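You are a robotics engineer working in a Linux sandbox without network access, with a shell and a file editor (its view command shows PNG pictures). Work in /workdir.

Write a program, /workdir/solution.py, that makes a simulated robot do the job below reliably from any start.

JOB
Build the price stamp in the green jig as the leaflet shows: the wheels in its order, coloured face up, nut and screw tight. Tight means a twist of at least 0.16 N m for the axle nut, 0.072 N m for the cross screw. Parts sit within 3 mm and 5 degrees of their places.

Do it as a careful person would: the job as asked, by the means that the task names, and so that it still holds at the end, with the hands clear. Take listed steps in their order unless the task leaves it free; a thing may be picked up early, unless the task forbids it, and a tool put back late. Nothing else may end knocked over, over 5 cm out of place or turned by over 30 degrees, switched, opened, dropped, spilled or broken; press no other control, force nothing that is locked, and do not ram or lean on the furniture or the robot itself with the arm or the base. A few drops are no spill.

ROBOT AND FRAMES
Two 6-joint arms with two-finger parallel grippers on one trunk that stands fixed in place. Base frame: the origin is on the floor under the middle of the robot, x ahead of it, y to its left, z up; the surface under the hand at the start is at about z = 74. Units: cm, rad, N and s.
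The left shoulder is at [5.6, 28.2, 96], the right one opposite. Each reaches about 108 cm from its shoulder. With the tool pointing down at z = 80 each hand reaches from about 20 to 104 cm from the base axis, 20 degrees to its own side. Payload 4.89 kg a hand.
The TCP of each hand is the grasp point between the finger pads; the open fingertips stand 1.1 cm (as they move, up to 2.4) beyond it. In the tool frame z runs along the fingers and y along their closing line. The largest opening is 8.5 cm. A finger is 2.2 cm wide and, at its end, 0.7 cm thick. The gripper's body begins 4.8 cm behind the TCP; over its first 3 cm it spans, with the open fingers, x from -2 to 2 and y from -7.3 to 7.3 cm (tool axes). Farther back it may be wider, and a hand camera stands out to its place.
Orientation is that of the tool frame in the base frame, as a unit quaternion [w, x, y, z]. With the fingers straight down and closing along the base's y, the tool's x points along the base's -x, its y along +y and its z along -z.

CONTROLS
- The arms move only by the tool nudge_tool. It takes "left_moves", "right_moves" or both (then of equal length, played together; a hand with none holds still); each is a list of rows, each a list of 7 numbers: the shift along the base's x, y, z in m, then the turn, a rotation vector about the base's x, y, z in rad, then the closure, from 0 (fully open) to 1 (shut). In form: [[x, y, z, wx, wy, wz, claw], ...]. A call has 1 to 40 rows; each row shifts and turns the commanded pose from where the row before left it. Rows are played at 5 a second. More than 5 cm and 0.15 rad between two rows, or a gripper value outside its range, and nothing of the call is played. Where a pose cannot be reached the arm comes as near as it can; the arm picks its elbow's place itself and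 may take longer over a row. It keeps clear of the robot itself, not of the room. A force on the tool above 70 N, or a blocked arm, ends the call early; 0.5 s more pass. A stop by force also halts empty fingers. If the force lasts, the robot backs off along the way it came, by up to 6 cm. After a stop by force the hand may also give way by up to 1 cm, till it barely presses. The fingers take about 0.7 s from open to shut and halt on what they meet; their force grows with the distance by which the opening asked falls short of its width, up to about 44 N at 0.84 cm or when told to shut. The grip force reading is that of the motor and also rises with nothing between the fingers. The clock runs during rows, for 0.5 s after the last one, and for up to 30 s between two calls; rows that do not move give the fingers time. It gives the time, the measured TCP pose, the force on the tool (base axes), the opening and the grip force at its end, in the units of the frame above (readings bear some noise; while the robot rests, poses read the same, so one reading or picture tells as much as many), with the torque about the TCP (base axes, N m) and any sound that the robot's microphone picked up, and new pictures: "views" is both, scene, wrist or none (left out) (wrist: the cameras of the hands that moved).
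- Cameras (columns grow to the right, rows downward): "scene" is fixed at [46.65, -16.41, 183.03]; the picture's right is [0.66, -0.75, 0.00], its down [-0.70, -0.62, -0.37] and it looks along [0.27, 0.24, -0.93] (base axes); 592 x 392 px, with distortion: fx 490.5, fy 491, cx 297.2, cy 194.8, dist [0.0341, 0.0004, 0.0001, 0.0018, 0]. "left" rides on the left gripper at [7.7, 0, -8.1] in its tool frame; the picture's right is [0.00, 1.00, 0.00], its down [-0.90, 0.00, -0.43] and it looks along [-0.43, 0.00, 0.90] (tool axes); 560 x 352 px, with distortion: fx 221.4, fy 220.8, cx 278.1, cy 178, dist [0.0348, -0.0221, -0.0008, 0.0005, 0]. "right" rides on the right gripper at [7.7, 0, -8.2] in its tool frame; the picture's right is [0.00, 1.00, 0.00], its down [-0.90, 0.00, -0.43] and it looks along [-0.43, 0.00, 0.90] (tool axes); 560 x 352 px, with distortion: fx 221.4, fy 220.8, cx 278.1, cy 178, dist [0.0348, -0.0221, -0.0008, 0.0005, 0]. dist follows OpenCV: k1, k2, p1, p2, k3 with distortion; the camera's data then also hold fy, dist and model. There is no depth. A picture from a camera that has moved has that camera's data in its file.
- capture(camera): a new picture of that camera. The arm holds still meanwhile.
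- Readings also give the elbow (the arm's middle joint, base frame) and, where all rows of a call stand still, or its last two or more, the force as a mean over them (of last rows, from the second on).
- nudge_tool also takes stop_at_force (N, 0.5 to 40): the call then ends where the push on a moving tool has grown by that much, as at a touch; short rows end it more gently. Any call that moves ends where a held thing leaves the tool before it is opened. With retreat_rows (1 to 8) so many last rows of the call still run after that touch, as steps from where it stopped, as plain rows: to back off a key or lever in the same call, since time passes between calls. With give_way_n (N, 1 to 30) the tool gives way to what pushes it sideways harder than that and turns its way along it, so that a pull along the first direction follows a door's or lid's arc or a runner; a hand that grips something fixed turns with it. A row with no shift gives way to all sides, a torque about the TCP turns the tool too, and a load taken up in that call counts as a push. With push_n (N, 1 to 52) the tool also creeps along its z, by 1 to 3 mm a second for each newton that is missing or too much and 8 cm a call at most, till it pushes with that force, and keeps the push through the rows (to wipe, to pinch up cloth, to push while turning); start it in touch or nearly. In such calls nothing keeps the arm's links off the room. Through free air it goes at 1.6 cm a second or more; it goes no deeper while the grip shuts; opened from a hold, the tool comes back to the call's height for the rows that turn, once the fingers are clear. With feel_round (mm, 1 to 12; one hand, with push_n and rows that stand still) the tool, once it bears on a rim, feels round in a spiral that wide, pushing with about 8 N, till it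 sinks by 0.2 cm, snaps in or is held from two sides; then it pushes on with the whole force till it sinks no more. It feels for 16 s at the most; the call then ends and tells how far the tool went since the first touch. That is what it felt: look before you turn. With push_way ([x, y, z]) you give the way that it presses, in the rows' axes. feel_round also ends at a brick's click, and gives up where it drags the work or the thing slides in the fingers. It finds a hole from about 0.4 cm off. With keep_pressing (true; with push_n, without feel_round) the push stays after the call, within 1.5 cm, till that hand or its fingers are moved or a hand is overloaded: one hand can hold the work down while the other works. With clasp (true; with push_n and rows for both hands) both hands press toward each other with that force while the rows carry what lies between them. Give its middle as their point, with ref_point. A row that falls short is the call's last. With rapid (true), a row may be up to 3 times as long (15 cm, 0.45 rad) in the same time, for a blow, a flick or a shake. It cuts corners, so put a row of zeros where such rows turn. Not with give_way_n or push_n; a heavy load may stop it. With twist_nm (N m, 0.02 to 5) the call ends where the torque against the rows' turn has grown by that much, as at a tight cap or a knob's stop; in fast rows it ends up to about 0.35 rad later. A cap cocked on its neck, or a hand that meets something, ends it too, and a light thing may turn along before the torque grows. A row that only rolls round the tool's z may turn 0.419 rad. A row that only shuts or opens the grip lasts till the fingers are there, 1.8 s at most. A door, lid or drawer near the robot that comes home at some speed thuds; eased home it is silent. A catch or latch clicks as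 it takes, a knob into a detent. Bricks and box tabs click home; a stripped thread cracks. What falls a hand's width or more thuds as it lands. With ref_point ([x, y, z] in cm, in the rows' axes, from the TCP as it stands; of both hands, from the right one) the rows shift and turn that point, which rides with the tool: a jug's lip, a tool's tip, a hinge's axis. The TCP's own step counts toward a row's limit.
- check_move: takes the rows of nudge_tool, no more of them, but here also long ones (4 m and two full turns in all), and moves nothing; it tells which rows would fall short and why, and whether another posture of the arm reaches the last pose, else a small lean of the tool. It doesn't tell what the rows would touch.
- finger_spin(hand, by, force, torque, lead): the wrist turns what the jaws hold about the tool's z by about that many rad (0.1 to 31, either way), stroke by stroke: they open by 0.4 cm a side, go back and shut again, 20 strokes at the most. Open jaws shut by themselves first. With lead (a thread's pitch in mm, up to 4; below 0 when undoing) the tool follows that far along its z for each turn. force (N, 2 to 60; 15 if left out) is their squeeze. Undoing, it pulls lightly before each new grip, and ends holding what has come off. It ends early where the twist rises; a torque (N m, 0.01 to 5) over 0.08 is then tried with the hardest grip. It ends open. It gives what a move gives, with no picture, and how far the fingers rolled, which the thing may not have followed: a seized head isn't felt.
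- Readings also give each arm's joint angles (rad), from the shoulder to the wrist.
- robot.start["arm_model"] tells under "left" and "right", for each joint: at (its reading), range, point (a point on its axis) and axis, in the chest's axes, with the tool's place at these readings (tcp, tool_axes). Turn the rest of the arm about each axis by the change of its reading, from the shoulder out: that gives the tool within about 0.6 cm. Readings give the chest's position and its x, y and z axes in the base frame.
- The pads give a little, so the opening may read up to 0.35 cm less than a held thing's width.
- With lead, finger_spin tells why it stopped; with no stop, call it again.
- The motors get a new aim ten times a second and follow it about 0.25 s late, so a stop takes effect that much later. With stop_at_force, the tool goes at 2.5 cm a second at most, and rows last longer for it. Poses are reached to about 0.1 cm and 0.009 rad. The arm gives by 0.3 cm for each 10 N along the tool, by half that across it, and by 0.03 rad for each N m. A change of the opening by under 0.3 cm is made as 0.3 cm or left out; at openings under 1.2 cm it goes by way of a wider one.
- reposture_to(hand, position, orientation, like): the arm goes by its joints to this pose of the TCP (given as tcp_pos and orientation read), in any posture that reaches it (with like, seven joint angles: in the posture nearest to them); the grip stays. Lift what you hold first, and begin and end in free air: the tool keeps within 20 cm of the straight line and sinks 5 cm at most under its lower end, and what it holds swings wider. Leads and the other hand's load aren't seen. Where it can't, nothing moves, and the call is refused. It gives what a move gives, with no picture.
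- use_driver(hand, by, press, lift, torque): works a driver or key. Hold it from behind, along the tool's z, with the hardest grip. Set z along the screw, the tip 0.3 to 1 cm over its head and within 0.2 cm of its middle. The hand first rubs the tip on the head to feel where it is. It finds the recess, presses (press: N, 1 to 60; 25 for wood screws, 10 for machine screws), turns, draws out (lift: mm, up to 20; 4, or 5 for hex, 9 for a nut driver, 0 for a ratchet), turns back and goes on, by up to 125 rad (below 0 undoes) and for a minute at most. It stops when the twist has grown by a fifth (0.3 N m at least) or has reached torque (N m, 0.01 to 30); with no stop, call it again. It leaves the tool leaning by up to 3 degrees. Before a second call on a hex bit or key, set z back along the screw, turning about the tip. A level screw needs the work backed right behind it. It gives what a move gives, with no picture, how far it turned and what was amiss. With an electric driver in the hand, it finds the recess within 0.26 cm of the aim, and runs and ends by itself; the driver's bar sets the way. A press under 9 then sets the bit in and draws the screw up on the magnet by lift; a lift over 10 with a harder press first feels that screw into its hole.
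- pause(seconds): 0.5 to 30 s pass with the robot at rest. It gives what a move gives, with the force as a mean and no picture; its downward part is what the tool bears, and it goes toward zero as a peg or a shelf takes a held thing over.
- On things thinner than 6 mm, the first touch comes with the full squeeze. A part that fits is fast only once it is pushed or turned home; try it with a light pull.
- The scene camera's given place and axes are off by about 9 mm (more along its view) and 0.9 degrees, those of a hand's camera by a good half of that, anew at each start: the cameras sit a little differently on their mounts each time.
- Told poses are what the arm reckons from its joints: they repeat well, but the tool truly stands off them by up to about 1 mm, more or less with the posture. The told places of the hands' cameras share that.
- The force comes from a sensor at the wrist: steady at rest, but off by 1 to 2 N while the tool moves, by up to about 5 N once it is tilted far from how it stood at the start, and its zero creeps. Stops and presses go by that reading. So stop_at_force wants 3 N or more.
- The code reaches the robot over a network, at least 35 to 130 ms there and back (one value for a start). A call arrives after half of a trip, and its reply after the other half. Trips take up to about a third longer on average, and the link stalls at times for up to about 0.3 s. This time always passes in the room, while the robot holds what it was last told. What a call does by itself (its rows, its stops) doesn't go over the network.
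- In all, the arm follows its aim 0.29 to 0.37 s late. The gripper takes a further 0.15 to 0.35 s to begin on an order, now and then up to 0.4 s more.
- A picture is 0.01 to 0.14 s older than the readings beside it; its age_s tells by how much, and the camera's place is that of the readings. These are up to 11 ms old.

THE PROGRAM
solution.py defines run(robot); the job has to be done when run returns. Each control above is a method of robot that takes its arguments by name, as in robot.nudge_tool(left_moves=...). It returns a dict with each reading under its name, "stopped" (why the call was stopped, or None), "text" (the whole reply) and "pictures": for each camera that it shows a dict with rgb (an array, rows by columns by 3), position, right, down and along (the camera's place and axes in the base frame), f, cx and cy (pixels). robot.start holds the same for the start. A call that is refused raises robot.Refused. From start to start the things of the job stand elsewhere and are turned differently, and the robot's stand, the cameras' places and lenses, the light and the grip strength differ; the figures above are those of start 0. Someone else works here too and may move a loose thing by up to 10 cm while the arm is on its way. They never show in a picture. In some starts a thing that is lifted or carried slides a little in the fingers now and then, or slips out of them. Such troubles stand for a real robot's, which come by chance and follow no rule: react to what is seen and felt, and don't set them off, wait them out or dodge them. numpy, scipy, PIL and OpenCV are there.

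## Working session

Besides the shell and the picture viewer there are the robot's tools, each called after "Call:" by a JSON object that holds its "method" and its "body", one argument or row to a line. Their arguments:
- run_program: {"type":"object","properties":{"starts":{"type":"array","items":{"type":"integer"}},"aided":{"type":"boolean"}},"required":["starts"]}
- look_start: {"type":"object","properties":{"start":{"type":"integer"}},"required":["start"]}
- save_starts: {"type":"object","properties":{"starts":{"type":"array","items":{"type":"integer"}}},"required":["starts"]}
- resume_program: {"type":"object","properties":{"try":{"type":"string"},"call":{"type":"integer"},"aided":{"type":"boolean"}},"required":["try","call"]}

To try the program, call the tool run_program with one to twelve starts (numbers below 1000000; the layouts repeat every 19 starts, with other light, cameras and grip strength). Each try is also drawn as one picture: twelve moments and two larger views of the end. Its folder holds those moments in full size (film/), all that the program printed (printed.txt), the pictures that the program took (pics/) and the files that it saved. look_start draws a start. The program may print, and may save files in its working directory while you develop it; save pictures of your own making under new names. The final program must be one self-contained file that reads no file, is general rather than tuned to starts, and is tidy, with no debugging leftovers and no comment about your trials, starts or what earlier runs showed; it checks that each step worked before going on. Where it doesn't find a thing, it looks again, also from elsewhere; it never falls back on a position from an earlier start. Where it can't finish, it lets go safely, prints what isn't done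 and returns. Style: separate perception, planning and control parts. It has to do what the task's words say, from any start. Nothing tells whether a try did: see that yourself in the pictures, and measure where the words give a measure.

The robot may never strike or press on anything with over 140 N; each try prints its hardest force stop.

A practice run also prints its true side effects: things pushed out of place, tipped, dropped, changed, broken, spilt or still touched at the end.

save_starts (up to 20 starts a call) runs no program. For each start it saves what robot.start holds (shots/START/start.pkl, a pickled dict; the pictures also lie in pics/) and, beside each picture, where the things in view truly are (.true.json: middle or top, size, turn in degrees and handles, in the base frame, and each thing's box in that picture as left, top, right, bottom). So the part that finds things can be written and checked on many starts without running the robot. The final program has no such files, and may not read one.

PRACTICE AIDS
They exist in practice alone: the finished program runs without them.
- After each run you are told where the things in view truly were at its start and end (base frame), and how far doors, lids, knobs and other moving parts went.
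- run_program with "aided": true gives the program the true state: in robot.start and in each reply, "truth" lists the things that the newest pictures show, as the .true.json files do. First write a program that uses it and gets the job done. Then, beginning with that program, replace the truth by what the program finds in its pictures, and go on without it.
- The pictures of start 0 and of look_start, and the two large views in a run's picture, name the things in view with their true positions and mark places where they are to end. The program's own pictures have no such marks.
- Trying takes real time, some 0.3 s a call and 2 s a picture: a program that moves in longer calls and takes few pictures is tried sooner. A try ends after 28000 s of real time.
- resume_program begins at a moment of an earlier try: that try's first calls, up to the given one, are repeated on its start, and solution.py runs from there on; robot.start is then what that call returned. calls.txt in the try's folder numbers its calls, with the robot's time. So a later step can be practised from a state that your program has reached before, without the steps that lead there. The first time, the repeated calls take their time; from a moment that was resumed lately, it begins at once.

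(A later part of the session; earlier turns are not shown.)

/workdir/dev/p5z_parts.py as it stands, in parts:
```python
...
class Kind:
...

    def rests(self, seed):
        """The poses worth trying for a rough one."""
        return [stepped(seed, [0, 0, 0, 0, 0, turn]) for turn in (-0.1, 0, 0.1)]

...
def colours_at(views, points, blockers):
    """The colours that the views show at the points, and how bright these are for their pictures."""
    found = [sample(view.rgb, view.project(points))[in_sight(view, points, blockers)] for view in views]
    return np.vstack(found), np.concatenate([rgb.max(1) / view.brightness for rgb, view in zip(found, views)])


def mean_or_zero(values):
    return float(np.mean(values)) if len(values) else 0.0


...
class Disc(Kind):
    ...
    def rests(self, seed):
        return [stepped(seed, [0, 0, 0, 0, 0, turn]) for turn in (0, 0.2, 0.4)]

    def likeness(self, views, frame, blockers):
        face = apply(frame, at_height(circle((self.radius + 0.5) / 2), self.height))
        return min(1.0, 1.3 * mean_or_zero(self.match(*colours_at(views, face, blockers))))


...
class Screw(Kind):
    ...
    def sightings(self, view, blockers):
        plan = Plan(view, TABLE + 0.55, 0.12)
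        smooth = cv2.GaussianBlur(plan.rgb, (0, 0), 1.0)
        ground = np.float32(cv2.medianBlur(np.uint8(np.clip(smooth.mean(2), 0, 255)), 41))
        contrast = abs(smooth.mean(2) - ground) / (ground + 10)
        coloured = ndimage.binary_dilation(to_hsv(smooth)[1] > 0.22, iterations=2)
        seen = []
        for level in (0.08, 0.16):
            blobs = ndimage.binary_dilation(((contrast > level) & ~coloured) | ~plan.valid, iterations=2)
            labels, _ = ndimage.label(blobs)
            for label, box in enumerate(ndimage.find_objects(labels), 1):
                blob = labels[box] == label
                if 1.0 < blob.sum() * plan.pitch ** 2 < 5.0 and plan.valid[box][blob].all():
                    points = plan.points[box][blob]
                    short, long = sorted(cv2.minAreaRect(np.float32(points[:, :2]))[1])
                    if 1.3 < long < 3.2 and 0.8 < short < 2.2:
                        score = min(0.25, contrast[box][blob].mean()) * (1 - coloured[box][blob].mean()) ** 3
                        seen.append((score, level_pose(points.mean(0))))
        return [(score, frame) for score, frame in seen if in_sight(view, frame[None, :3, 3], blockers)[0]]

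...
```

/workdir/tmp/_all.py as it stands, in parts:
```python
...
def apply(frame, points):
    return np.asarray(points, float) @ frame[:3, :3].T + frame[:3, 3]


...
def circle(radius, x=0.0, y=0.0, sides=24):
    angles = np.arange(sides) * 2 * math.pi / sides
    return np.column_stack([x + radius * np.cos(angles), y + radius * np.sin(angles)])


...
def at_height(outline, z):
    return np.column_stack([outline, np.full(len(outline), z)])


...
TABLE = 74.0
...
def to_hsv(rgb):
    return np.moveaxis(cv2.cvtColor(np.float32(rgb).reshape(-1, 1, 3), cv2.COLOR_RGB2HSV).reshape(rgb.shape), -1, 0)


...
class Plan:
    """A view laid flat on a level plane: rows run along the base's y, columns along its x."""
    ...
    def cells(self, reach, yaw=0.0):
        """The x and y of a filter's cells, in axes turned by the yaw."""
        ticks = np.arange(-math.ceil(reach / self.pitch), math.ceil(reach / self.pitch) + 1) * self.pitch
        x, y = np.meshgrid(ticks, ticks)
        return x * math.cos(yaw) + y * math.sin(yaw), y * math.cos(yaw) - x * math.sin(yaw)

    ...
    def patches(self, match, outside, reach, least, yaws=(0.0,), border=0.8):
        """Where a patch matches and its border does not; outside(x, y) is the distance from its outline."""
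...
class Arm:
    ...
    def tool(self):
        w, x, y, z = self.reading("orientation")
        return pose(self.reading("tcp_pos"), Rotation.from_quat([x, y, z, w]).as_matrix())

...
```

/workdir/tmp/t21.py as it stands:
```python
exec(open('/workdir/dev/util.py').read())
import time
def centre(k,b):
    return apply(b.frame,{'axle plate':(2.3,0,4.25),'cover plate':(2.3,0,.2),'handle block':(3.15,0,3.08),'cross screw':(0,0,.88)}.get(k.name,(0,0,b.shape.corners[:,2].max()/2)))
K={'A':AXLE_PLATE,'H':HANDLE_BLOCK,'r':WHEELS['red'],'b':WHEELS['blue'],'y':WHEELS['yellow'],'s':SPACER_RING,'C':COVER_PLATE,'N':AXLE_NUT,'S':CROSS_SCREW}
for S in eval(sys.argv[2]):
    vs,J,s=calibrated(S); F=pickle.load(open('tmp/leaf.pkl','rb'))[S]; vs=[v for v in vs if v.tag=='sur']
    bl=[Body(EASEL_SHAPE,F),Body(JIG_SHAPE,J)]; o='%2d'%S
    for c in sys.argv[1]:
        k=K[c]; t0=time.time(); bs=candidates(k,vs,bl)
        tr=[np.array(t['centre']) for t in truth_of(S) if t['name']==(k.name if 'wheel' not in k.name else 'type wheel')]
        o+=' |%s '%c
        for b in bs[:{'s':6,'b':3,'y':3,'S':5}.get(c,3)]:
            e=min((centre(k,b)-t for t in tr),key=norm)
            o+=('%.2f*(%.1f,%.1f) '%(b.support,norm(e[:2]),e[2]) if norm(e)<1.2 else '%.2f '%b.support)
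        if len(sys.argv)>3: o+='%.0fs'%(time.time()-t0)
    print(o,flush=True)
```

```bash
cd /workdir; python3 - <<'E'
s=open('dev/p5z_parts.py').read()
a=s.index('        plan = Plan(view, TABLE + 0.55, 0.12)'); b=s.index('    def rests(self, seed):\n        middle')
s=s[:a]+'''        plan = Plan(view, TABLE + 0.55, 0.12, blockers)
        smooth = cv2.GaussianBlur(plan.rgb, (0, 0), 1.0)
        shade = np.log(smooth.mean(2) + 10)
        rods = [np.uint8((abs(y) < 0.07) & (abs(x) < 1.6))
                for x, y in (plan.cells(1.6, yaw) for yaw in np.radians(np.arange(0, 180, 15)))]
        # Whatever a rod longer than the screw fits into is ground, rim or tool.
        floor = np.max([cv2.morphologyEx(shade, cv2.MORPH_OPEN, rod) for rod in rods], 0)
        ceiling = np.min([cv2.morphologyEx(shade, cv2.MORPH_CLOSE, rod) for rod in rods], 0)
        coloured = ndimage.binary_dilation(to_hsv(smooth)[1] > 0.22, iterations=2)
        match = np.where(coloured, 0, np.minimum(ceiling - floor, 0.3))
        near_colour = cv2.GaussianBlur(np.float32(coloured), (0, 0), 4)
        return plan.patches(match * (1 - near_colour) ** 4, lambda x, y: np.hypot(x, y) - 0.8, 0.8, 0.03)

'''+s[b:]
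s=s.replace('''        face = apply(frame, at_height(circle((self.radius + 0.5) / 2), self.height))
        return min(1.0, 1.3 * mean_or_zero(self.match(*colours_at(views, face, blockers))))
''','''        inside, outside = (mean_or_zero(self.match(*colours_at(views, apply(frame, ring), blockers)))
                           for ring in (at_height(circle(self.radius / 2 + 0.25), self.height),
                                        at_height(circle(self.radius + 0.8), self.height / 2)))
        return float(np.clip(1.4 * (inside - outside), 0, 1)) if self.tint != "white" else float(np.clip(1.3 * inside - 2*outside, 0, 1))
''')
open('dev/p5z_parts.py','w').write(s)
E
export OMP_NUM_THREADS=1 OPENBLAS_NUM_THREADS=1; python3 tmp/t21.py sNS 'range(0,10)' t > tmp/o1 & python3 tmp/t21.py sNS 'range(10,19)' > tmp/o2; wait; cat tmp/o1 tmp/o2 | sed 's/([0-9.,-]*)//g'
```

```text
 0 |s 0.87* 0.70* 0.37* 0.36* 0.34 0.29 2s |N 0.75* 0.66 0.60 2s |S 0.56* 0.24 0.23 0.20 0.19 7s
 1 |s 0.83* 0.75* 0.51* 0.38* 0.27 0.21 2s |N 0.65* 0.40 0.32 2s |S 0.67* 0.29 0.25 0.20 0.19 6s
 2 |s 0.83* 0.46 0.45* 0.34* 0.29* 0.28 2s |N 0.92* 0.36 0.29 1s |S 0.28 0.26 0.24 0.17 0.16 6s
 3 |s 0.88* 0.87* 0.81* 0.56* 0.20 0.18 2s |N 0.80* 0.38 0.27 2s |S 0.79* 0.24 0.11 0.07 0.06 6s
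 4 |s 0.86* 0.39* 0.35* 0.25* 0.18 0.06 2s |N 0.77* 0.38 0.32 2s |S 0.60* 0.39 0.20 0.17 0.15 7s
 5 |s 0.54* 0.49 0.34* 0.21 0.20 0.17* 2s |N 0.89* 0.60 0.49 2s |S 0.85* 0.42 0.20 0.20 0.18 7s
 6 |s 0.75* 0.23 0.18* 0.17* 0.13 0.06 3s |N 0.82* 0.45 0.32 2s |S 0.60* 0.19 0.17 0.16 0.15 6s
 7 |s 0.87* 0.74* 0.45* 0.41* 0.20 0.07 2s |N 0.68* 0.31 0.25 1s |S 0.78* 0.20 0.19 0.18 0.16 6s
 8 |s 0.87* 0.78* 0.62* 0.29* 0.28 0.16 3s |N 0.86* 0.55 0.51 2s |S 0.76* 0.58 0.44 0.25 0.23 7s
 9 |s 0.87* 0.46* 0.38* 0.31* 0.23 0.12 2s |N 0.62* 0.62 0.49 1s |S 0.51* 0.27 0.24 0.24 0.19 6s
10 |s 0.70* 0.60* 0.24* 0.19 0.12 0.11*  |N 0.65* 0.58 0.37  |S 0.73* 0.21 0.21 0.20 0.16 
11 |s 0.90* 0.89* 0.85* 0.63* 0.27 0.24  |N 0.83* 0.52 0.41  |S 0.72* 0.29 0.28 0.22 0.22 
12 |s 0.87* 0.60* 0.57* 0.34 0.24 0.20  |N 0.74* 0.71 0.64  |S 0.79* 0.25 0.19 0.19 0.17 
13 |s 0.87* 0.84* 0.49* 0.41* 0.17 0.14  |N 0.68* 0.55 0.52  |S 0.27 0.23 0.19 0.18 0.14 
14 |s 0.90* 0.59* 0.56* 0.55* 0.45 0.05  |N 0.90* 0.46 0.36  |S 0.86* 0.36 0.35 0.20 0.18 
15 |s 0.80* 0.37* 0.32* 0.30* 0.19 0.15  |N 0.68* 0.44 0.38  |S 0.78* 0.26 0.20 0.19 0.18 
16 |s 0.79* 0.62* 0.30* 0.28 0.28 0.25*  |N 0.73* 0.46 0.34  |S 0.73* 0.23 0.19 0.18 0.15 
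17 |s 0.81* 0.30* 0.29 0.22* 0.13 0.05  |N 0.82* 0.38 0.29  |S 0.40 0.39* 0.22 0.20 0.16 
18 |s 0.84* 0.80* 0.78* 0.32* 0.23 0.23  |N 0.75* 0.54 0.43  |S 0.66 0.46* 0.20 0.20 0.19 
```

```bash
cd /workdir && ls -la dev tmp | head -100 && wc -l dev/p*.py && cat dev/mk.sh && cat dev/p0_geometry.py dev/p1_camera.py
```

```text
dev:
total 96
drwxr-xr-x 2 agent agent 4096 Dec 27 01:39 .
drwxr-xr-x 9 agent agent 4096 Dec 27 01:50 ..
-rw-r--r-- 1 agent agent 1782 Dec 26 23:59 explib.py
-rwxr-xr-x 1 agent agent  192 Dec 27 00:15 mk.sh
-rw-r--r-- 1 agent agent 1885 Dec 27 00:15 p0_geometry.py
-rw-r--r-- 1 agent agent 3532 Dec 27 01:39 p1_camera.py
-rw-r--r-- 1 agent agent 5278 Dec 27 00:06 p2_solids.py
-rw-r--r-- 1 agent agent 3379 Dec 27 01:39 p3_models.py
-rw-r--r-- 1 agent agent 9220 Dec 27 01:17 p4_fitting.py
-rw-r--r-- 1 agent agent 8467 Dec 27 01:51 p5_finding.py
-rw-r--r-- 1 agent agent 9327 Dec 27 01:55 p5z_parts.py
-rw-r--r-- 1 agent agent 3554 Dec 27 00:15 p6_kinematics.py
-rw-r--r-- 1 agent agent 2533 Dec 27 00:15 p8_arm.py
-rw-r--r-- 1 agent agent 3522 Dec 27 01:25 util.py
-rw-r--r-- 1 agent agent  877 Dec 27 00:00 view.py
-rw-r--r-- 1 agent agent 7567 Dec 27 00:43 xlib.py

tmp:
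total 13364
drwxr-xr-x 2 agent agent    4096 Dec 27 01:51 .
drwxr-xr-x 9 agent agent    4096 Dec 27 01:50 ..
-rw-r--r-- 1 agent agent   47175 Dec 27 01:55 _all.py
-rw-r--r-- 1 agent agent 1386868 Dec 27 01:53 a.png
-rw-r--r-- 1 agent agent  669768 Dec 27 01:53 b.png
-rw-r--r-- 1 agent agent    2557 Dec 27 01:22 c1.py
-rw-r--r-- 1 agent agent   12559 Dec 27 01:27 cal.pkl
-rw-r--r-- 1 agent agent    2912 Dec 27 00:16 e1.py
-rw-r--r-- 1 agent agent    2646 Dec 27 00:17 e2.py
-rw-r--r-- 1 agent agent    3140 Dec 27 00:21 e3.py
-rw-r--r-- 1 agent agent    5173 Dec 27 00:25 e4.py
-rw-r--r-- 1 agent agent     891 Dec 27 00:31 e5.py
-rw-r--r-- 1 agent agent    1887 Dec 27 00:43 e6.py
-rw-r--r-- 1 agent agent    1523 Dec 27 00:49 e7.py
-rw-r--r-- 1 agent agent     856 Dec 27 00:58 e8.py
-rw-r--r-- 1 agent agent    3200 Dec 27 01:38 leaf.pkl
-rw-r--r-- 1 agent agent     457 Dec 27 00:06 m0.pkl
-rw-r--r-- 1 agent agent 3981736 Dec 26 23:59 m0.png
-rw-r--r-- 1 agent agent 3596428 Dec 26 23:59 m1.png
-rw-r--r-- 1 agent agent 3804002 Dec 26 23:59 m2.png
-rw-r--r-- 1 agent agent     797 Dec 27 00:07 m5.pkl
-rw-r--r-- 1 agent agent    1485 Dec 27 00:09 m6.pkl
-rw-r--r-- 1 agent agent    3150 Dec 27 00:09 meas.py
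-rw-r--r-- 1 agent agent    1522 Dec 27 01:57 o1
-rw-r--r-- 1 agent agent    1314 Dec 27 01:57 o2
-rw-r--r-- 1 agent agent    1819 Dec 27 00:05 t1.py
-rw-r--r-- 1 agent agent     784 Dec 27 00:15 t10.py
-rw-r--r-- 1 agent agent     809 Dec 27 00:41 t11.py
-rw-r--r-- 1 agent agent    1772 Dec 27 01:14 t12.py
-rw-r--r-- 1 agent agent     492 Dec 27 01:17 t13.py
-rw-r--r-- 1 agent agent     204 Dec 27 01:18 t14.py
-rw-r--r-- 1 agent agent     359 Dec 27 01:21 t15.py
-rw-r--r-- 1 agent agent     154 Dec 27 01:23 t16.py
-rw-r--r-- 1 agent agent     610 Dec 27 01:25 t17.py
-rw-r--r-- 1 agent agent     740 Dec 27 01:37 t18.py
-rw-r--r-- 1 agent agent     873 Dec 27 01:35 t19.py
-rw-r--r-- 1 agent agent    1041 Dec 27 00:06 t2.py
-rw-r--r-- 1 agent agent    1348 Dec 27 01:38 t20.py
-rw-r--r-- 1 agent agent    1119 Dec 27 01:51 t21.py
-rw-r--r-- 1 agent agent     742 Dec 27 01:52 t22.py
-rw-r--r-- 1 agent agent    2733 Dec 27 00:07 t3.py
-rw-r--r-- 1 agent agent     817 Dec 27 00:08 t4.py
-rw-r--r-- 1 agent agent     532 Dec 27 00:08 t5.py
-rw-r--r-- 1 agent agent    1988 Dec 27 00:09 t6.py
-rw-r--r-- 1 agent agent    2359 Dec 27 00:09 t7.py
-rw-r--r-- 1 agent agent    1089 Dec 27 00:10 t8.py
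-rw-r--r-- 1 agent agent     787 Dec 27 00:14 t9.py
   78 dev/p0_geometry.py
   75 dev/p1_camera.py
  115 dev/p2_solids.py
   60 dev/p3_models.py
  179 dev/p4_fitting.py
  161 dev/p5_finding.py
  191 dev/p5z_parts.py
   66 dev/p6_kinematics.py
   64 dev/p8_arm.py
  989 total
#!/bin/bash
# mk.sh tail.py : parts + an experiment -> solution.py
cd /workdir; cat dev/p[0-9]*_*.py "$@" > solution.py; python3 -c "import ast;ast.parse(open('/workdir/solution.py').read())"
import functools
import itertools
import math
from dataclasses import dataclass

import cv2
import numpy as np
from scipy import ndimage
from scipy.spatial.transform import Rotation

# ======================================================================================
# Geometry (cm, rad; poses are 4x4 matrices)
# ======================================================================================

EX, EY, EZ = np.eye(3)
DOWN = np.diag([-1.0, 1.0, -1.0])
rad = math.radians


def rot(vector):
    return cv2.Rodrigues(np.asarray(vector, float))[0]


def rotvec(matrix):
    return Rotation.from_matrix(matrix).as_rotvec()


def pose(position=(0, 0, 0), rotation=np.eye(3)):
    out = np.eye(4)
    out[:3, :3], out[:3, 3] = rotation, position
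    return out


def inverse(frame):
    return pose(-frame[:3, :3].T @ frame[:3, 3], frame[:3, :3].T)


def apply(frame, points):
    return np.asarray(points, float) @ frame[:3, :3].T + frame[:3, 3]


def shifted(frame, shift):
    """The frame moved along the base's axes."""
    return pose(frame[:3, 3] + shift, frame[:3, :3])


def stepped(frame, step):
    """The frame moved and turned in its own axes by [x, y, z, wx, wy, wz]."""
    return frame @ pose(step[:3], rot(step[3:]))


def level_pose(position, yaw=0.0):
    return pose(position, rot(EZ * yaw))


def yaw_of(frame):
    return math.atan2(frame[1, 0], frame[0, 0])


def lean_of(frame):
    return math.acos(min(1.0, frame[2, 2]))


def wrap(angle):
    return (angle + math.pi) % (2 * math.pi) - math.pi


def norm(vector):
    return float(np.linalg.norm(vector))


def unit(vectors):
    return vectors / np.maximum(np.linalg.norm(vectors, axis=-1, keepdims=True), 1e-9)


def tool_axes(heading=0.0, tilt=0.0):
    """Fingers down, the camera behind them; tilt swings the fingertips toward the heading."""
    return rot(EZ * heading) @ rot(EY * -tilt) @ DOWN


# ======================================================================================
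# Perception: cameras
# ======================================================================================

class Mount:
    """Where a hand's camera sits on its tool, as told and as calibrated, and its white balance."""

    def __init__(self, tool, picture):
        axes = tool[:3, :3].T @ camera_axes(picture)
        self.told = pose(tool[:3, :3].T @ (picture["position"] - tool[:3, 3]), axes)
        self.true = self.told.copy()
        rgb = np.asarray(picture["rgb"], np.float32)[:len(picture["rgb"]) // 2] + 1
        self.balance = 1 / np.median(rgb / rgb.mean(2, keepdims=True), axis=(0, 1))


def camera_axes(picture):
    u, _, vt = np.linalg.svd(np.column_stack([picture[k] for k in ("right", "down", "along")]))
    return u @ vt


class View:
    """A picture with its lens and the pose of the tool that carried the camera."""

    def __init__(self, picture, mount, tcp, opening):
        self.rgb = np.asarray(picture["rgb"], np.float32) * mount.balance
        self.mount, self.opening = mount, opening
        self.tool = pose(tcp, camera_axes(picture) @ mount.told[:3, :3].T)
        self.focal = np.array([picture["f"], picture.get("fy", picture["f"])], float)
        self.centre = np.array([picture["cx"], picture["cy"]], float)
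        self.dist = np.array(picture.get("dist", np.zeros(5)), float)
        self.size = np.array(self.rgb.shape[1::-1])
        self.brightness = float(np.median(self.rgb[:self.size[1] * 2 // 3:4, ::4]))
        self.cache = {}

    @property
    def camera(self):
        return self.tool @ self.mount.true

    @property
    def eye(self):
        return self.camera[:3, 3]

    def project(self, points):
        """Pixels of base-frame points; far outside the picture for those out of sight."""
        local = apply(inverse(self.camera), points)
        depth = np.maximum(local[..., 2], 1e-3)
        x, y = local[..., 0] / depth, local[..., 1] / depth
        r2 = x * x + y * y
        k1, k2, p1, p2, k3 = self.dist
        gain = 1 + r2 * (k1 + r2 * (k2 + r2 * k3))
        bent = np.stack([x * gain + 2 * p1 * x * y + p2 * (r2 + 2 * x * x),
                         y * gain + p1 * (r2 + 2 * y * y) + 2 * p2 * x * y], -1)
        limit = 1.3 * np.sum((self.size / 2 / self.focal) ** 2)
        return np.where((r2 < limit)[..., None], bent * self.focal + self.centre, -1000.0)

    def rays(self, pixels):
        pixels = np.asarray(pixels, float)
        lens = np.array([[self.focal[0], 0, self.centre[0]], [0, self.focal[1], self.centre[1]], [0, 0, 1]])
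        flat = cv2.undistortPointsIter(pixels.reshape(-1, 1, 2), lens, self.dist, None, None,
                                       (cv2.TERM_CRITERIA_COUNT, 20, 0)).reshape(pixels.shape)
        return unit(np.concatenate([flat, np.ones_like(flat[..., :1])], -1) @ self.camera[:3, :3].T)

    def on_plane(self, pixels, height):
        rays = self.rays(pixels)
        return self.eye + rays * ((height - self.eye[2]) / np.minimum(rays[..., 2], -1e-3))[..., None]


def sample(image, pixels, method=cv2.INTER_LINEAR):
    """The image's values at an array of pixels."""
    flat = pixels.reshape(-1, 2).astype(np.float32)
    rows = np.concatenate([flat, np.zeros((-len(flat) % 512, 2), np.float32)]).reshape(-1, 512, 2)
    values = cv2.remap(image, rows, None, method, borderMode=cv2.BORDER_REPLICATE)
    return values.reshape(-1, *image.shape[2:])[:len(flat)].reshape(pixels.shape[:-1] + image.shape[2:])
```

```bash
cd /workdir && cat dev/p2_solids.py dev/p3_models.py dev/p4_fitting.py
```

```text
# ======================================================================================
# Perception: solid models and their outlines
# ======================================================================================

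def circle(radius, x=0.0, y=0.0, sides=24):
    angles = np.arange(sides) * 2 * math.pi / sides
    return np.column_stack([x + radius * np.cos(angles), y + radius * np.sin(angles)])


def rectangle(x0, x1, y0, y1):
    return np.array([[x0, y0], [x1, y0], [x1, y1], [x0, y1]], float)


def tongue(radius, length):
    """A half disc round the origin, drawn out along x to a square end."""
    angles = np.linspace(math.pi / 2, 3 * math.pi / 2, 13)
    arc = radius * np.column_stack([np.cos(angles), np.sin(angles)])
    return np.vstack([arc, [[length, -radius], [length, radius]]])


def at_height(outline, z):
    return np.column_stack([outline, np.full(len(outline), z)])


class Lines:
    """Straight pieces, each between two faces, cut into evenly spread sample points."""

    def __init__(self, starts, ends, normals_a, normals_b, crease, spacing):
        counts = np.maximum(1, np.round(np.linalg.norm(ends - starts, axis=1) / spacing)).astype(int)
        index = np.repeat(np.arange(len(starts)), counts)
        share = np.concatenate([(np.arange(n) + 0.5) / n for n in counts])[:, None]
        self.points = starts[index] * (1 - share) + ends[index] * share
        self.tangents = unit(ends - starts)[index]
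        self.normals_a, self.normals_b, self.crease = normals_a[index], normals_b[index], crease[index]

    def drawn(self, eye):
        """Which samples lie on a silhouette or on a sharp edge that faces the eye."""
        sight = eye - self.points
        a, b = (np.sum(sight * normals, 1) > 0 for normals in (self.normals_a, self.normals_b))
        return (a != b) | (a & b & self.crease)


class Solid:
    """A convex body between two counter-clockwise rings of corners, the upper one last."""

    def __init__(self, lower, upper, rims=(True, True), spacing=0.2):
        self.corners = np.vstack([lower, upper])
        count = len(lower)
        next_lower, next_upper = np.roll(lower, -1, 0), np.roll(upper, -1, 0)
        sides = unit(np.cross(next_lower - lower, upper - lower))
        up = unit(np.cross(lower - lower.mean(0), next_lower - lower.mean(0)).sum(0))
        self.normals = np.vstack([sides, -up, up])
        self.offsets = np.sum(self.normals * np.vstack([lower, lower[0], upper[0]]), 1)
        before = np.roll(sides, 1, 0)
        pieces = [(lower, upper, before, sides, np.sum(before * sides, 1) < 0.7)]
        for shown, ring, after, cap in zip(rims, (lower, upper), (next_lower, next_upper), (-up, up)):
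            if shown:
                pieces.append((ring, after, sides, np.tile(cap, (count, 1)), np.ones(count, bool)))
        self.lines = Lines(*(np.concatenate(column) for column in zip(*pieces)), spacing)

    def depth(self, points):
        """How far points lie inside (negative outside)."""
        return (self.offsets - points @ self.normals.T).min(-1)

    def hides(self, eye, points, margin=-0.02):
        """Whether the sight line to each point passes through the body grown by the margin."""
        room = self.offsets + margin - self.normals @ eye
        rate = (points - eye) @ self.normals.T
        with np.errstate(divide="ignore", invalid="ignore"):
            cut = room / rate
        enter = np.where(rate < 0, cut, 0).max(1)
        leave = np.where(rate > 0, cut, 1).min(1)
        return enter < np.minimum(leave, 1)


def prism(outline, z0, z1, **options):
    return Solid(at_height(outline, z0), at_height(outline, z1), **options)


def turned(profile, frame=np.eye(4), sides=24, spacing=0.2):
    """A lathed body round the frame's z, from its (height, radius) pairs."""
    rings = [apply(frame, at_height(circle(radius, sides=sides), z)) for z, radius in profile]
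    last = len(rings) - 2
    return [Solid(rings[i], rings[i + 1], (i == 0, i == last), spacing) for i in range(last + 1)]


def marking(outline, z, spacing=0.2):
    """A closed line on a face that looks up: a hole's rim, or a print's border."""
    ring = at_height(outline, z)
    ups = np.tile(EZ, (len(ring), 1))
    return Lines(ring, np.roll(ring, -1, 0), ups, ups, np.ones(len(ring), bool), spacing)


class Shape:
    """A thing's model: convex bodies, and lines on them."""

    def __init__(self, solids, markings=()):
        self.solids = list(solids)
        self.lines = [solid.lines for solid in self.solids] + list(markings)
        self.points = np.vstack([lines.points for lines in self.lines])
        self.tangents = np.vstack([lines.tangents for lines in self.lines])
        self.corners = np.vstack([solid.corners for solid in self.solids])

    def depth(self, points):
        return np.max([solid.depth(points) for solid in self.solids], 0)

    def hides(self, eye, points, margin=-0.02):
        return np.any([solid.hides(eye, points, margin) for solid in self.solids], 0)

    def outline(self, eye):
        """The indices of the sample points that an eye in the shape's frame sees as edges."""
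        index = np.flatnonzero(np.concatenate([lines.drawn(eye) for lines in self.lines]))
        return index[~self.hides(eye, self.points[index])]
# ======================================================================================
# Perception: the things' models. Origins lie at the bottom, on the axis of the axle where
# a part has one, and x runs from the axle toward the handle.
# ======================================================================================

TABLE = 74.0
TRAY_FLOOR, PEG_TOP = 0.5, 1.3
JIG_TOP = 0.95
PLATE = 0.38
AXLE = 8.5
BLOCK_X, BLOCK = 4.3, 6.15
WHEEL, SPACER, COVER, NUT = 0.9, 0.4, 0.38, 1.4
SCREW, SCREW_HEAD = 1.75, 0.35
ALONG_X = np.array([[0.0, 1, 0], [0, 0, 1], [1, 0, 0]]).T
SHEET = pose((0, 0, 0.45), rot(EX * rad(60)))
WHEEL_ICONS = [(11.0, 26.3), (19.1, 26.3), (-13.2, 17.45), (-5.1, 17.45), (2.95, 17.45)]
KNOB = [(1.6, 0.9), (2.4, 0.68), (3.4, 0.56), (4.6, 0.93), (5.8, 1.36), (6.8, 1.35), (7.6, 1.11), (7.9, 0.6)]

JIG_SHAPE = Shape(
    [prism(rectangle(-4, 14, -4.2, 4.2), 0, JIG_TOP), prism(rectangle(9.35, 10.27, -1.18, 1.18), JIG_TOP, 2.95)],
    [marking(rectangle(-2.45, 7.06, -2.45, 2.45), 1.18), marking(tongue(1.595, 6.2), 1.18)]
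    + [marking(circle(0.39, x, y, 12), 0.93) for x in (-3.17, 13.24) for y in (-3.32, 3.32)])
AXLE_SHAPE = Shape(
    [prism(tongue(1.5, 6.1), 0, PLATE), *turned([(PLATE, 0.4), (AXLE - 0.2, 0.4), (AXLE, 0.3)])]
    + [prism(circle(0.25, x, 0, 12), PLATE, 1.2) for x in (3.5, 5.1)])
BLOCK_SHAPE = Shape(
    [prism(rectangle(-1.6, 1.6, -1.3, 1.3), 0, BLOCK), *turned(KNOB, pose((0, 0, 3.08), ALONG_X))],
    [marking(circle(0.24, sides=12), BLOCK)])
WHEEL_SHAPE = Shape([prism(circle(2.06, sides=10) @ rot(EZ * math.pi / 2)[:2, :2], 0, WHEEL)],
                    [marking(circle(1.73), WHEEL), marking(circle(0.46), WHEEL)])
SPACER_SHAPE = Shape([prism(circle(1.3, sides=36), 0, SPACER)], [marking(circle(0.45), SPACER)])
COVER_SHAPE = Shape([prism(tongue(1.5, 6.1), 0, COVER)],
                    [marking(circle(0.44), COVER), marking(circle(0.29, BLOCK_X, 0, 16), COVER)])
NUT_SHAPE = Shape([prism(circle(1.4, sides=36), 0, NUT)], [marking(circle(0.47), NUT)])
SCREW_SHAPE = Shape([prism(circle(0.185), 0, SCREW - SCREW_HEAD, spacing=0.08),
                     prism(circle(0.43), SCREW - SCREW_HEAD, SCREW, spacing=0.08)])
LEAFLET_SHAPE = Shape([Solid(*(apply(SHEET, at_height(rectangle(-21, 21, 0, 30), z)) for z in (-0.05, 0)), spacing=0.6)])
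EASEL_SHAPE = Shape([Solid(at_height(rectangle(-21, 21, 0, 19.5), 0), at_height(rectangle(-21, 21, 14.9, 15.2), 26.5),
                           spacing=2)])


def fingertip(opening):
    """How far the fingertips stand beyond the TCP; the fingers swing on links."""
    return math.sqrt(5.75 ** 2 - (opening / 2 - 0.57) ** 2) - 3.33


@functools.lru_cache(maxsize=256)
def hand_shape(opening):
    """The pads, links and palm in the tool frame."""
    half, tip = opening / 2, fingertip(opening)
    solids = [prism(rectangle(-3.1, 3.1, -3.8, 3.8), -14, -6.4)]
    for side in (-1, 1):
        def ring(width, inner, outer, z):
            return at_height(rectangle(-width, width, *sorted((side * inner, side * outer))), z)
        solids += [Solid(ring(1.1, half, half + 0.75, tip - 3.75), ring(1.1, half, half + 0.7, tip)),
                   Solid(ring(0.75, half + 0.5, half + 1.6, tip - 4.4), ring(0.75, half + 0.5, half + 1.2, tip - 0.5)),
                   Solid(ring(1.95, 0.7, 7.0, -8.0), ring(1.95, half + 0.1, half + 3.0, tip - 4.4))]
    return Shape(solids)


# ======================================================================================
# Perception: fitting models to the edges in pictures
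# ======================================================================================

@dataclass
class Body:
    """A shape at a pose: in the base frame, or in the tool frame while it is held."""
    shape: Shape
    frame: np.ndarray
    support: float = 0.0

    def hides(self, eye, points, margin):
        back = inverse(self.frame)
        return self.shape.hides(apply(back, eye), apply(back, points), margin)


def in_sight(view, points, blockers=()):
    """Which points lie in the picture, with neither the fingers nor a blocker before them."""
    pixels = view.project(points)
    seen = np.all((pixels > 4) & (pixels < view.size - 5), 1)
    for body in (Body(hand_shape(round(view.opening, 1)), view.tool), *blockers):
        seen[seen] = ~body.hides(view.eye, points[seen], 0.06)
    return seen


def seen_outline(view, shape, frame, blockers=()):
    """The outline's points and tangents that the view shows, in the shape's frame."""
    index = shape.outline(apply(inverse(frame), view.eye))
    index = index[in_sight(view, apply(frame, shape.points[index]), blockers)]
    return shape.points[index], shape.tangents[index]


def pixel_tangents(view, points, tangents):
    pixels = view.project(points)
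    return pixels, unit(view.project(points + 0.02 * tangents) - pixels)


def edge_field(rgb, blur, floor=3.0):
    """Per pixel, a vector at twice the edge's angle, near unit length on clear edges."""
    gx, gy = (cv2.Sobel(rgb, cv2.CV_32F, *order, scale=0.125) for order in ((1, 0), (0, 1)))
    xx, yy, xy = (cv2.GaussianBlur(np.sum(product, 2), (0, 0), blur) for product in (gx * gx, gy * gy, gx * gy))
    return np.dstack([yy - xx, -2 * xy]) / (xx + yy + floor ** 2)[..., None]


def doubled(directions):
    x, y = directions[..., 0], directions[..., 1]
    return np.stack([x * x - y * y, 2 * x * y], -1)


def shift_scores(view, shape, frame, shifts, blockers=(), blur=0.8):
    """How well the outline lies on edges for each shift of the frame, from -1 to 1."""
    points, tangents = seen_outline(view, shape, frame, blockers)
    if len(points) < 8:
        return np.zeros(len(shifts))
    stride = 1 + len(points) // 150
    points, tangents = apply(frame, points[::stride]), tangents[::stride] @ frame[:3, :3].T
    directions = doubled(pixel_tangents(view, points, tangents)[1])
    if blur not in view.cache:
        view.cache[blur] = edge_field(view.rgb, blur)
    found = sample(view.cache[blur], view.project(points + shifts[:, None]))
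    return np.sum(found * directions, 2).mean(1)


def shift_grid(reach, step, heights=(0.0,)):
    ticks = np.arange(-round(reach / step), round(reach / step) + 1) * step
    return np.array([(x, y, z) for x in ticks for y in ticks for z in heights])


def best_guesses(views, shape, frames, shifts, count=1, blockers=(), blur=0.8):
    """The best shift of each frame; the best few of these."""
    ranked = []
    for frame in frames:
        scores = sum(shift_scores(view, shape, frame, shifts, blockers, blur) for view in views)
        ranked.append((scores.max(), shifted(frame, shifts[scores.argmax()])))
    return [frame for _, frame in sorted(ranked, key=lambda entry: -entry[0])[:count]]


def nearest_edges(view, points, tangents, reach):
    """For each outline point: the edge pixel next to it, the outline's normal, and a weight."""
    pixels, along = pixel_tangents(view, points, tangents)
    across = along[:, ::-1] * (-1, 1)
    offsets = np.arange(-reach - 1, reach + 1.01, 0.25)
    comb = pixels[:, None] + offsets[:, None] * across[:, None]
    profile = sum(sample(view.rgb, comb + k * along[:, None], cv2.INTER_CUBIC) for k in (-1, 0, 1)) / 3
    slope = np.linalg.norm(profile[:, 4:] - profile[:, :-4], axis=2)
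    before, middle, after, offsets = slope[:, :-2], slope[:, 1:-1], slope[:, 2:], offsets[3:-3]
    merit = ((middle >= before) & (middle > after)) * np.minimum(middle, 25) * np.exp(-1.4 * (offsets / reach) ** 2)
    best = merit.argmax(1)
    a, b, c, merit = (values[np.arange(len(points)), best] for values in (before, middle, after, merit))
    offset = offsets[best] + 0.25 * np.clip(0.5 * (a - c) / np.minimum(a - 2 * b + c, -1e-6), -1, 1)
    return pixels + across * offset[:, None], across, np.where(merit > 0, np.clip((b - 3) / 10, 0, 1), 0)


def offset_between(frame, other):
    """The step that takes the frame to the other."""
    relative = inverse(frame) @ other
    return np.concatenate([relative[:3, 3], rotvec(relative[:3, :3])])


def robust_step(jacobian, misses, weights, scale, spread, strayed):
    """A least-squares step that plays down outliers and is tied to a prior."""
    prior = (0.5 / np.maximum(spread, 1e-5)) ** 2
    step = np.zeros(len(prior))
    for _ in range(4):
        trust = weights / (1 + ((misses - jacobian @ step) / scale) ** 2)
        step = np.linalg.solve(jacobian.T @ (jacobian * trust[:, None]) + np.diag(prior),
                               jacobian.T @ (trust * misses) - prior * strayed)
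    return step


def pose_jacobian(view, frame, points, across):
    """How the points' pixels move across the outline with each of the frame's six steps."""
    pixels = view.project(apply(frame, points))
    moved = view.project(np.array([apply(stepped(frame, step), points) for step in np.eye(6) * 1e-4]))
    return np.sum((moved - pixels) * across, 2).T / 1e-4


def fit(views, shape, frame, spread, held=False, blockers=(), prior=None, reaches=(3, 2, 2, 1.5, 1.5, 1.5)):
    """Pulls the shape onto the edges near it; spread bounds each of its frame's six steps."""
    prior = frame if prior is None else prior
    for reach in reaches:
        rows = []
        for view in views:
            place = view.tool @ frame if held else frame
            points, tangents = seen_outline(view, shape, place, blockers)
            if len(points) >= 8:
                edges, across, weights = nearest_edges(view, apply(place, points), tangents @ place[:3, :3].T, reach)
                misses = np.sum((edges - view.project(apply(place, points))) * across, 1)
                rows.append((pose_jacobian(view, place, points, across), misses, weights))
        if not rows:
            return Body(shape, frame)
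        jacobian, misses, weights = (np.concatenate(column) for column in zip(*rows))
        step = robust_step(jacobian, misses, weights, reach / 4, np.array(spread), offset_between(prior, frame))
        frame = stepped(frame, step)
    return Body(shape, frame, float(np.mean(np.minimum(2 * weights, 1) * (np.abs(misses) < 0.7))))


def mount_step(views, frame, marks, spread, prior):
    """One step for the camera's mount and the jig's pose, from (points, pixels, normals, weights) per view."""
    mount, rows = views[0].mount, []
    start = mount.true
    for view, (points, pixels, across, weights) in zip(views, marks):
        world = apply(frame, points)
        here, by_mount = view.project(world), []
        for step in np.eye(6) * 1e-4:
            mount.true = stepped(start, step)
            by_mount.append(np.sum((view.project(world) - here) * across, 1) / 1e-4)
        mount.true = start
        rows.append((np.column_stack([pose_jacobian(view, frame, points, across), *by_mount]),
                     np.sum((pixels - here) * across, 1), weights))
    jacobian, misses, weights = (np.concatenate(column) for column in zip(*rows))
    strayed = np.concatenate([offset_between(prior, frame), offset_between(mount.told, start)])
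    scale = max(0.35, float(np.median(np.abs(misses))))
    step = robust_step(jacobian, misses, weights, scale, np.array([*spread, 1, 1, 1, 0.02, 0.02, 0.02]), strayed)
    mount.true = stepped(start, step[6:])
    return stepped(frame, step[:6])


def calibrate(views, frame):
    """Finds the camera's true mount, and the jig with it, from varied views of the jig."""
    turns = [stepped(frame, [0, 0, 0, 0, 0, angle]) for angle in (-0.04, 0, 0.04)]
    shifts, spread, prior = shift_grid(2.4, 0.24, (-1.2, -0.6, 0, 0.6, 1.2)), (3, 3, 0.004, 0, 0, 0.2), frame
    guesses = [best_guesses([view], JIG_SHAPE, turns, shifts, blur=1.3)[0] for view in views]
    alone = [fit([view], JIG_SHAPE, guess, (1, 1, 1, 0.02, 0.02, 0.05)) for view, guess in zip(views, guesses)]
    marks = []
    for view, body in zip(views, alone):
        points, tangents = seen_outline(view, JIG_SHAPE, body.frame)
        pixels, along = pixel_tangents(view, apply(body.frame, points), tangents @ body.frame[:3, :3].T)
        marks.append((points, pixels, along[:, ::-1] * (-1, 1), np.full(len(points), body.support ** 2)))
    for _ in range(6):
        frame = mount_step(views, frame, marks, spread, prior)
    for reach in (2.5, 2, 1.5, 1.5, 1.5):
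        outlines = [seen_outline(view, JIG_SHAPE, frame) for view in views]
        marks = [(points, *nearest_edges(view, apply(frame, points), tangents @ frame[:3, :3].T, reach))
                 for view, (points, tangents) in zip(views, outlines)]
        frame = mount_step(views, frame, marks, spread, prior)
    return fit(views, JIG_SHAPE, frame, (0.1, 0.1, 0, 0, 0, 0.01), reaches=(1.5,))
```

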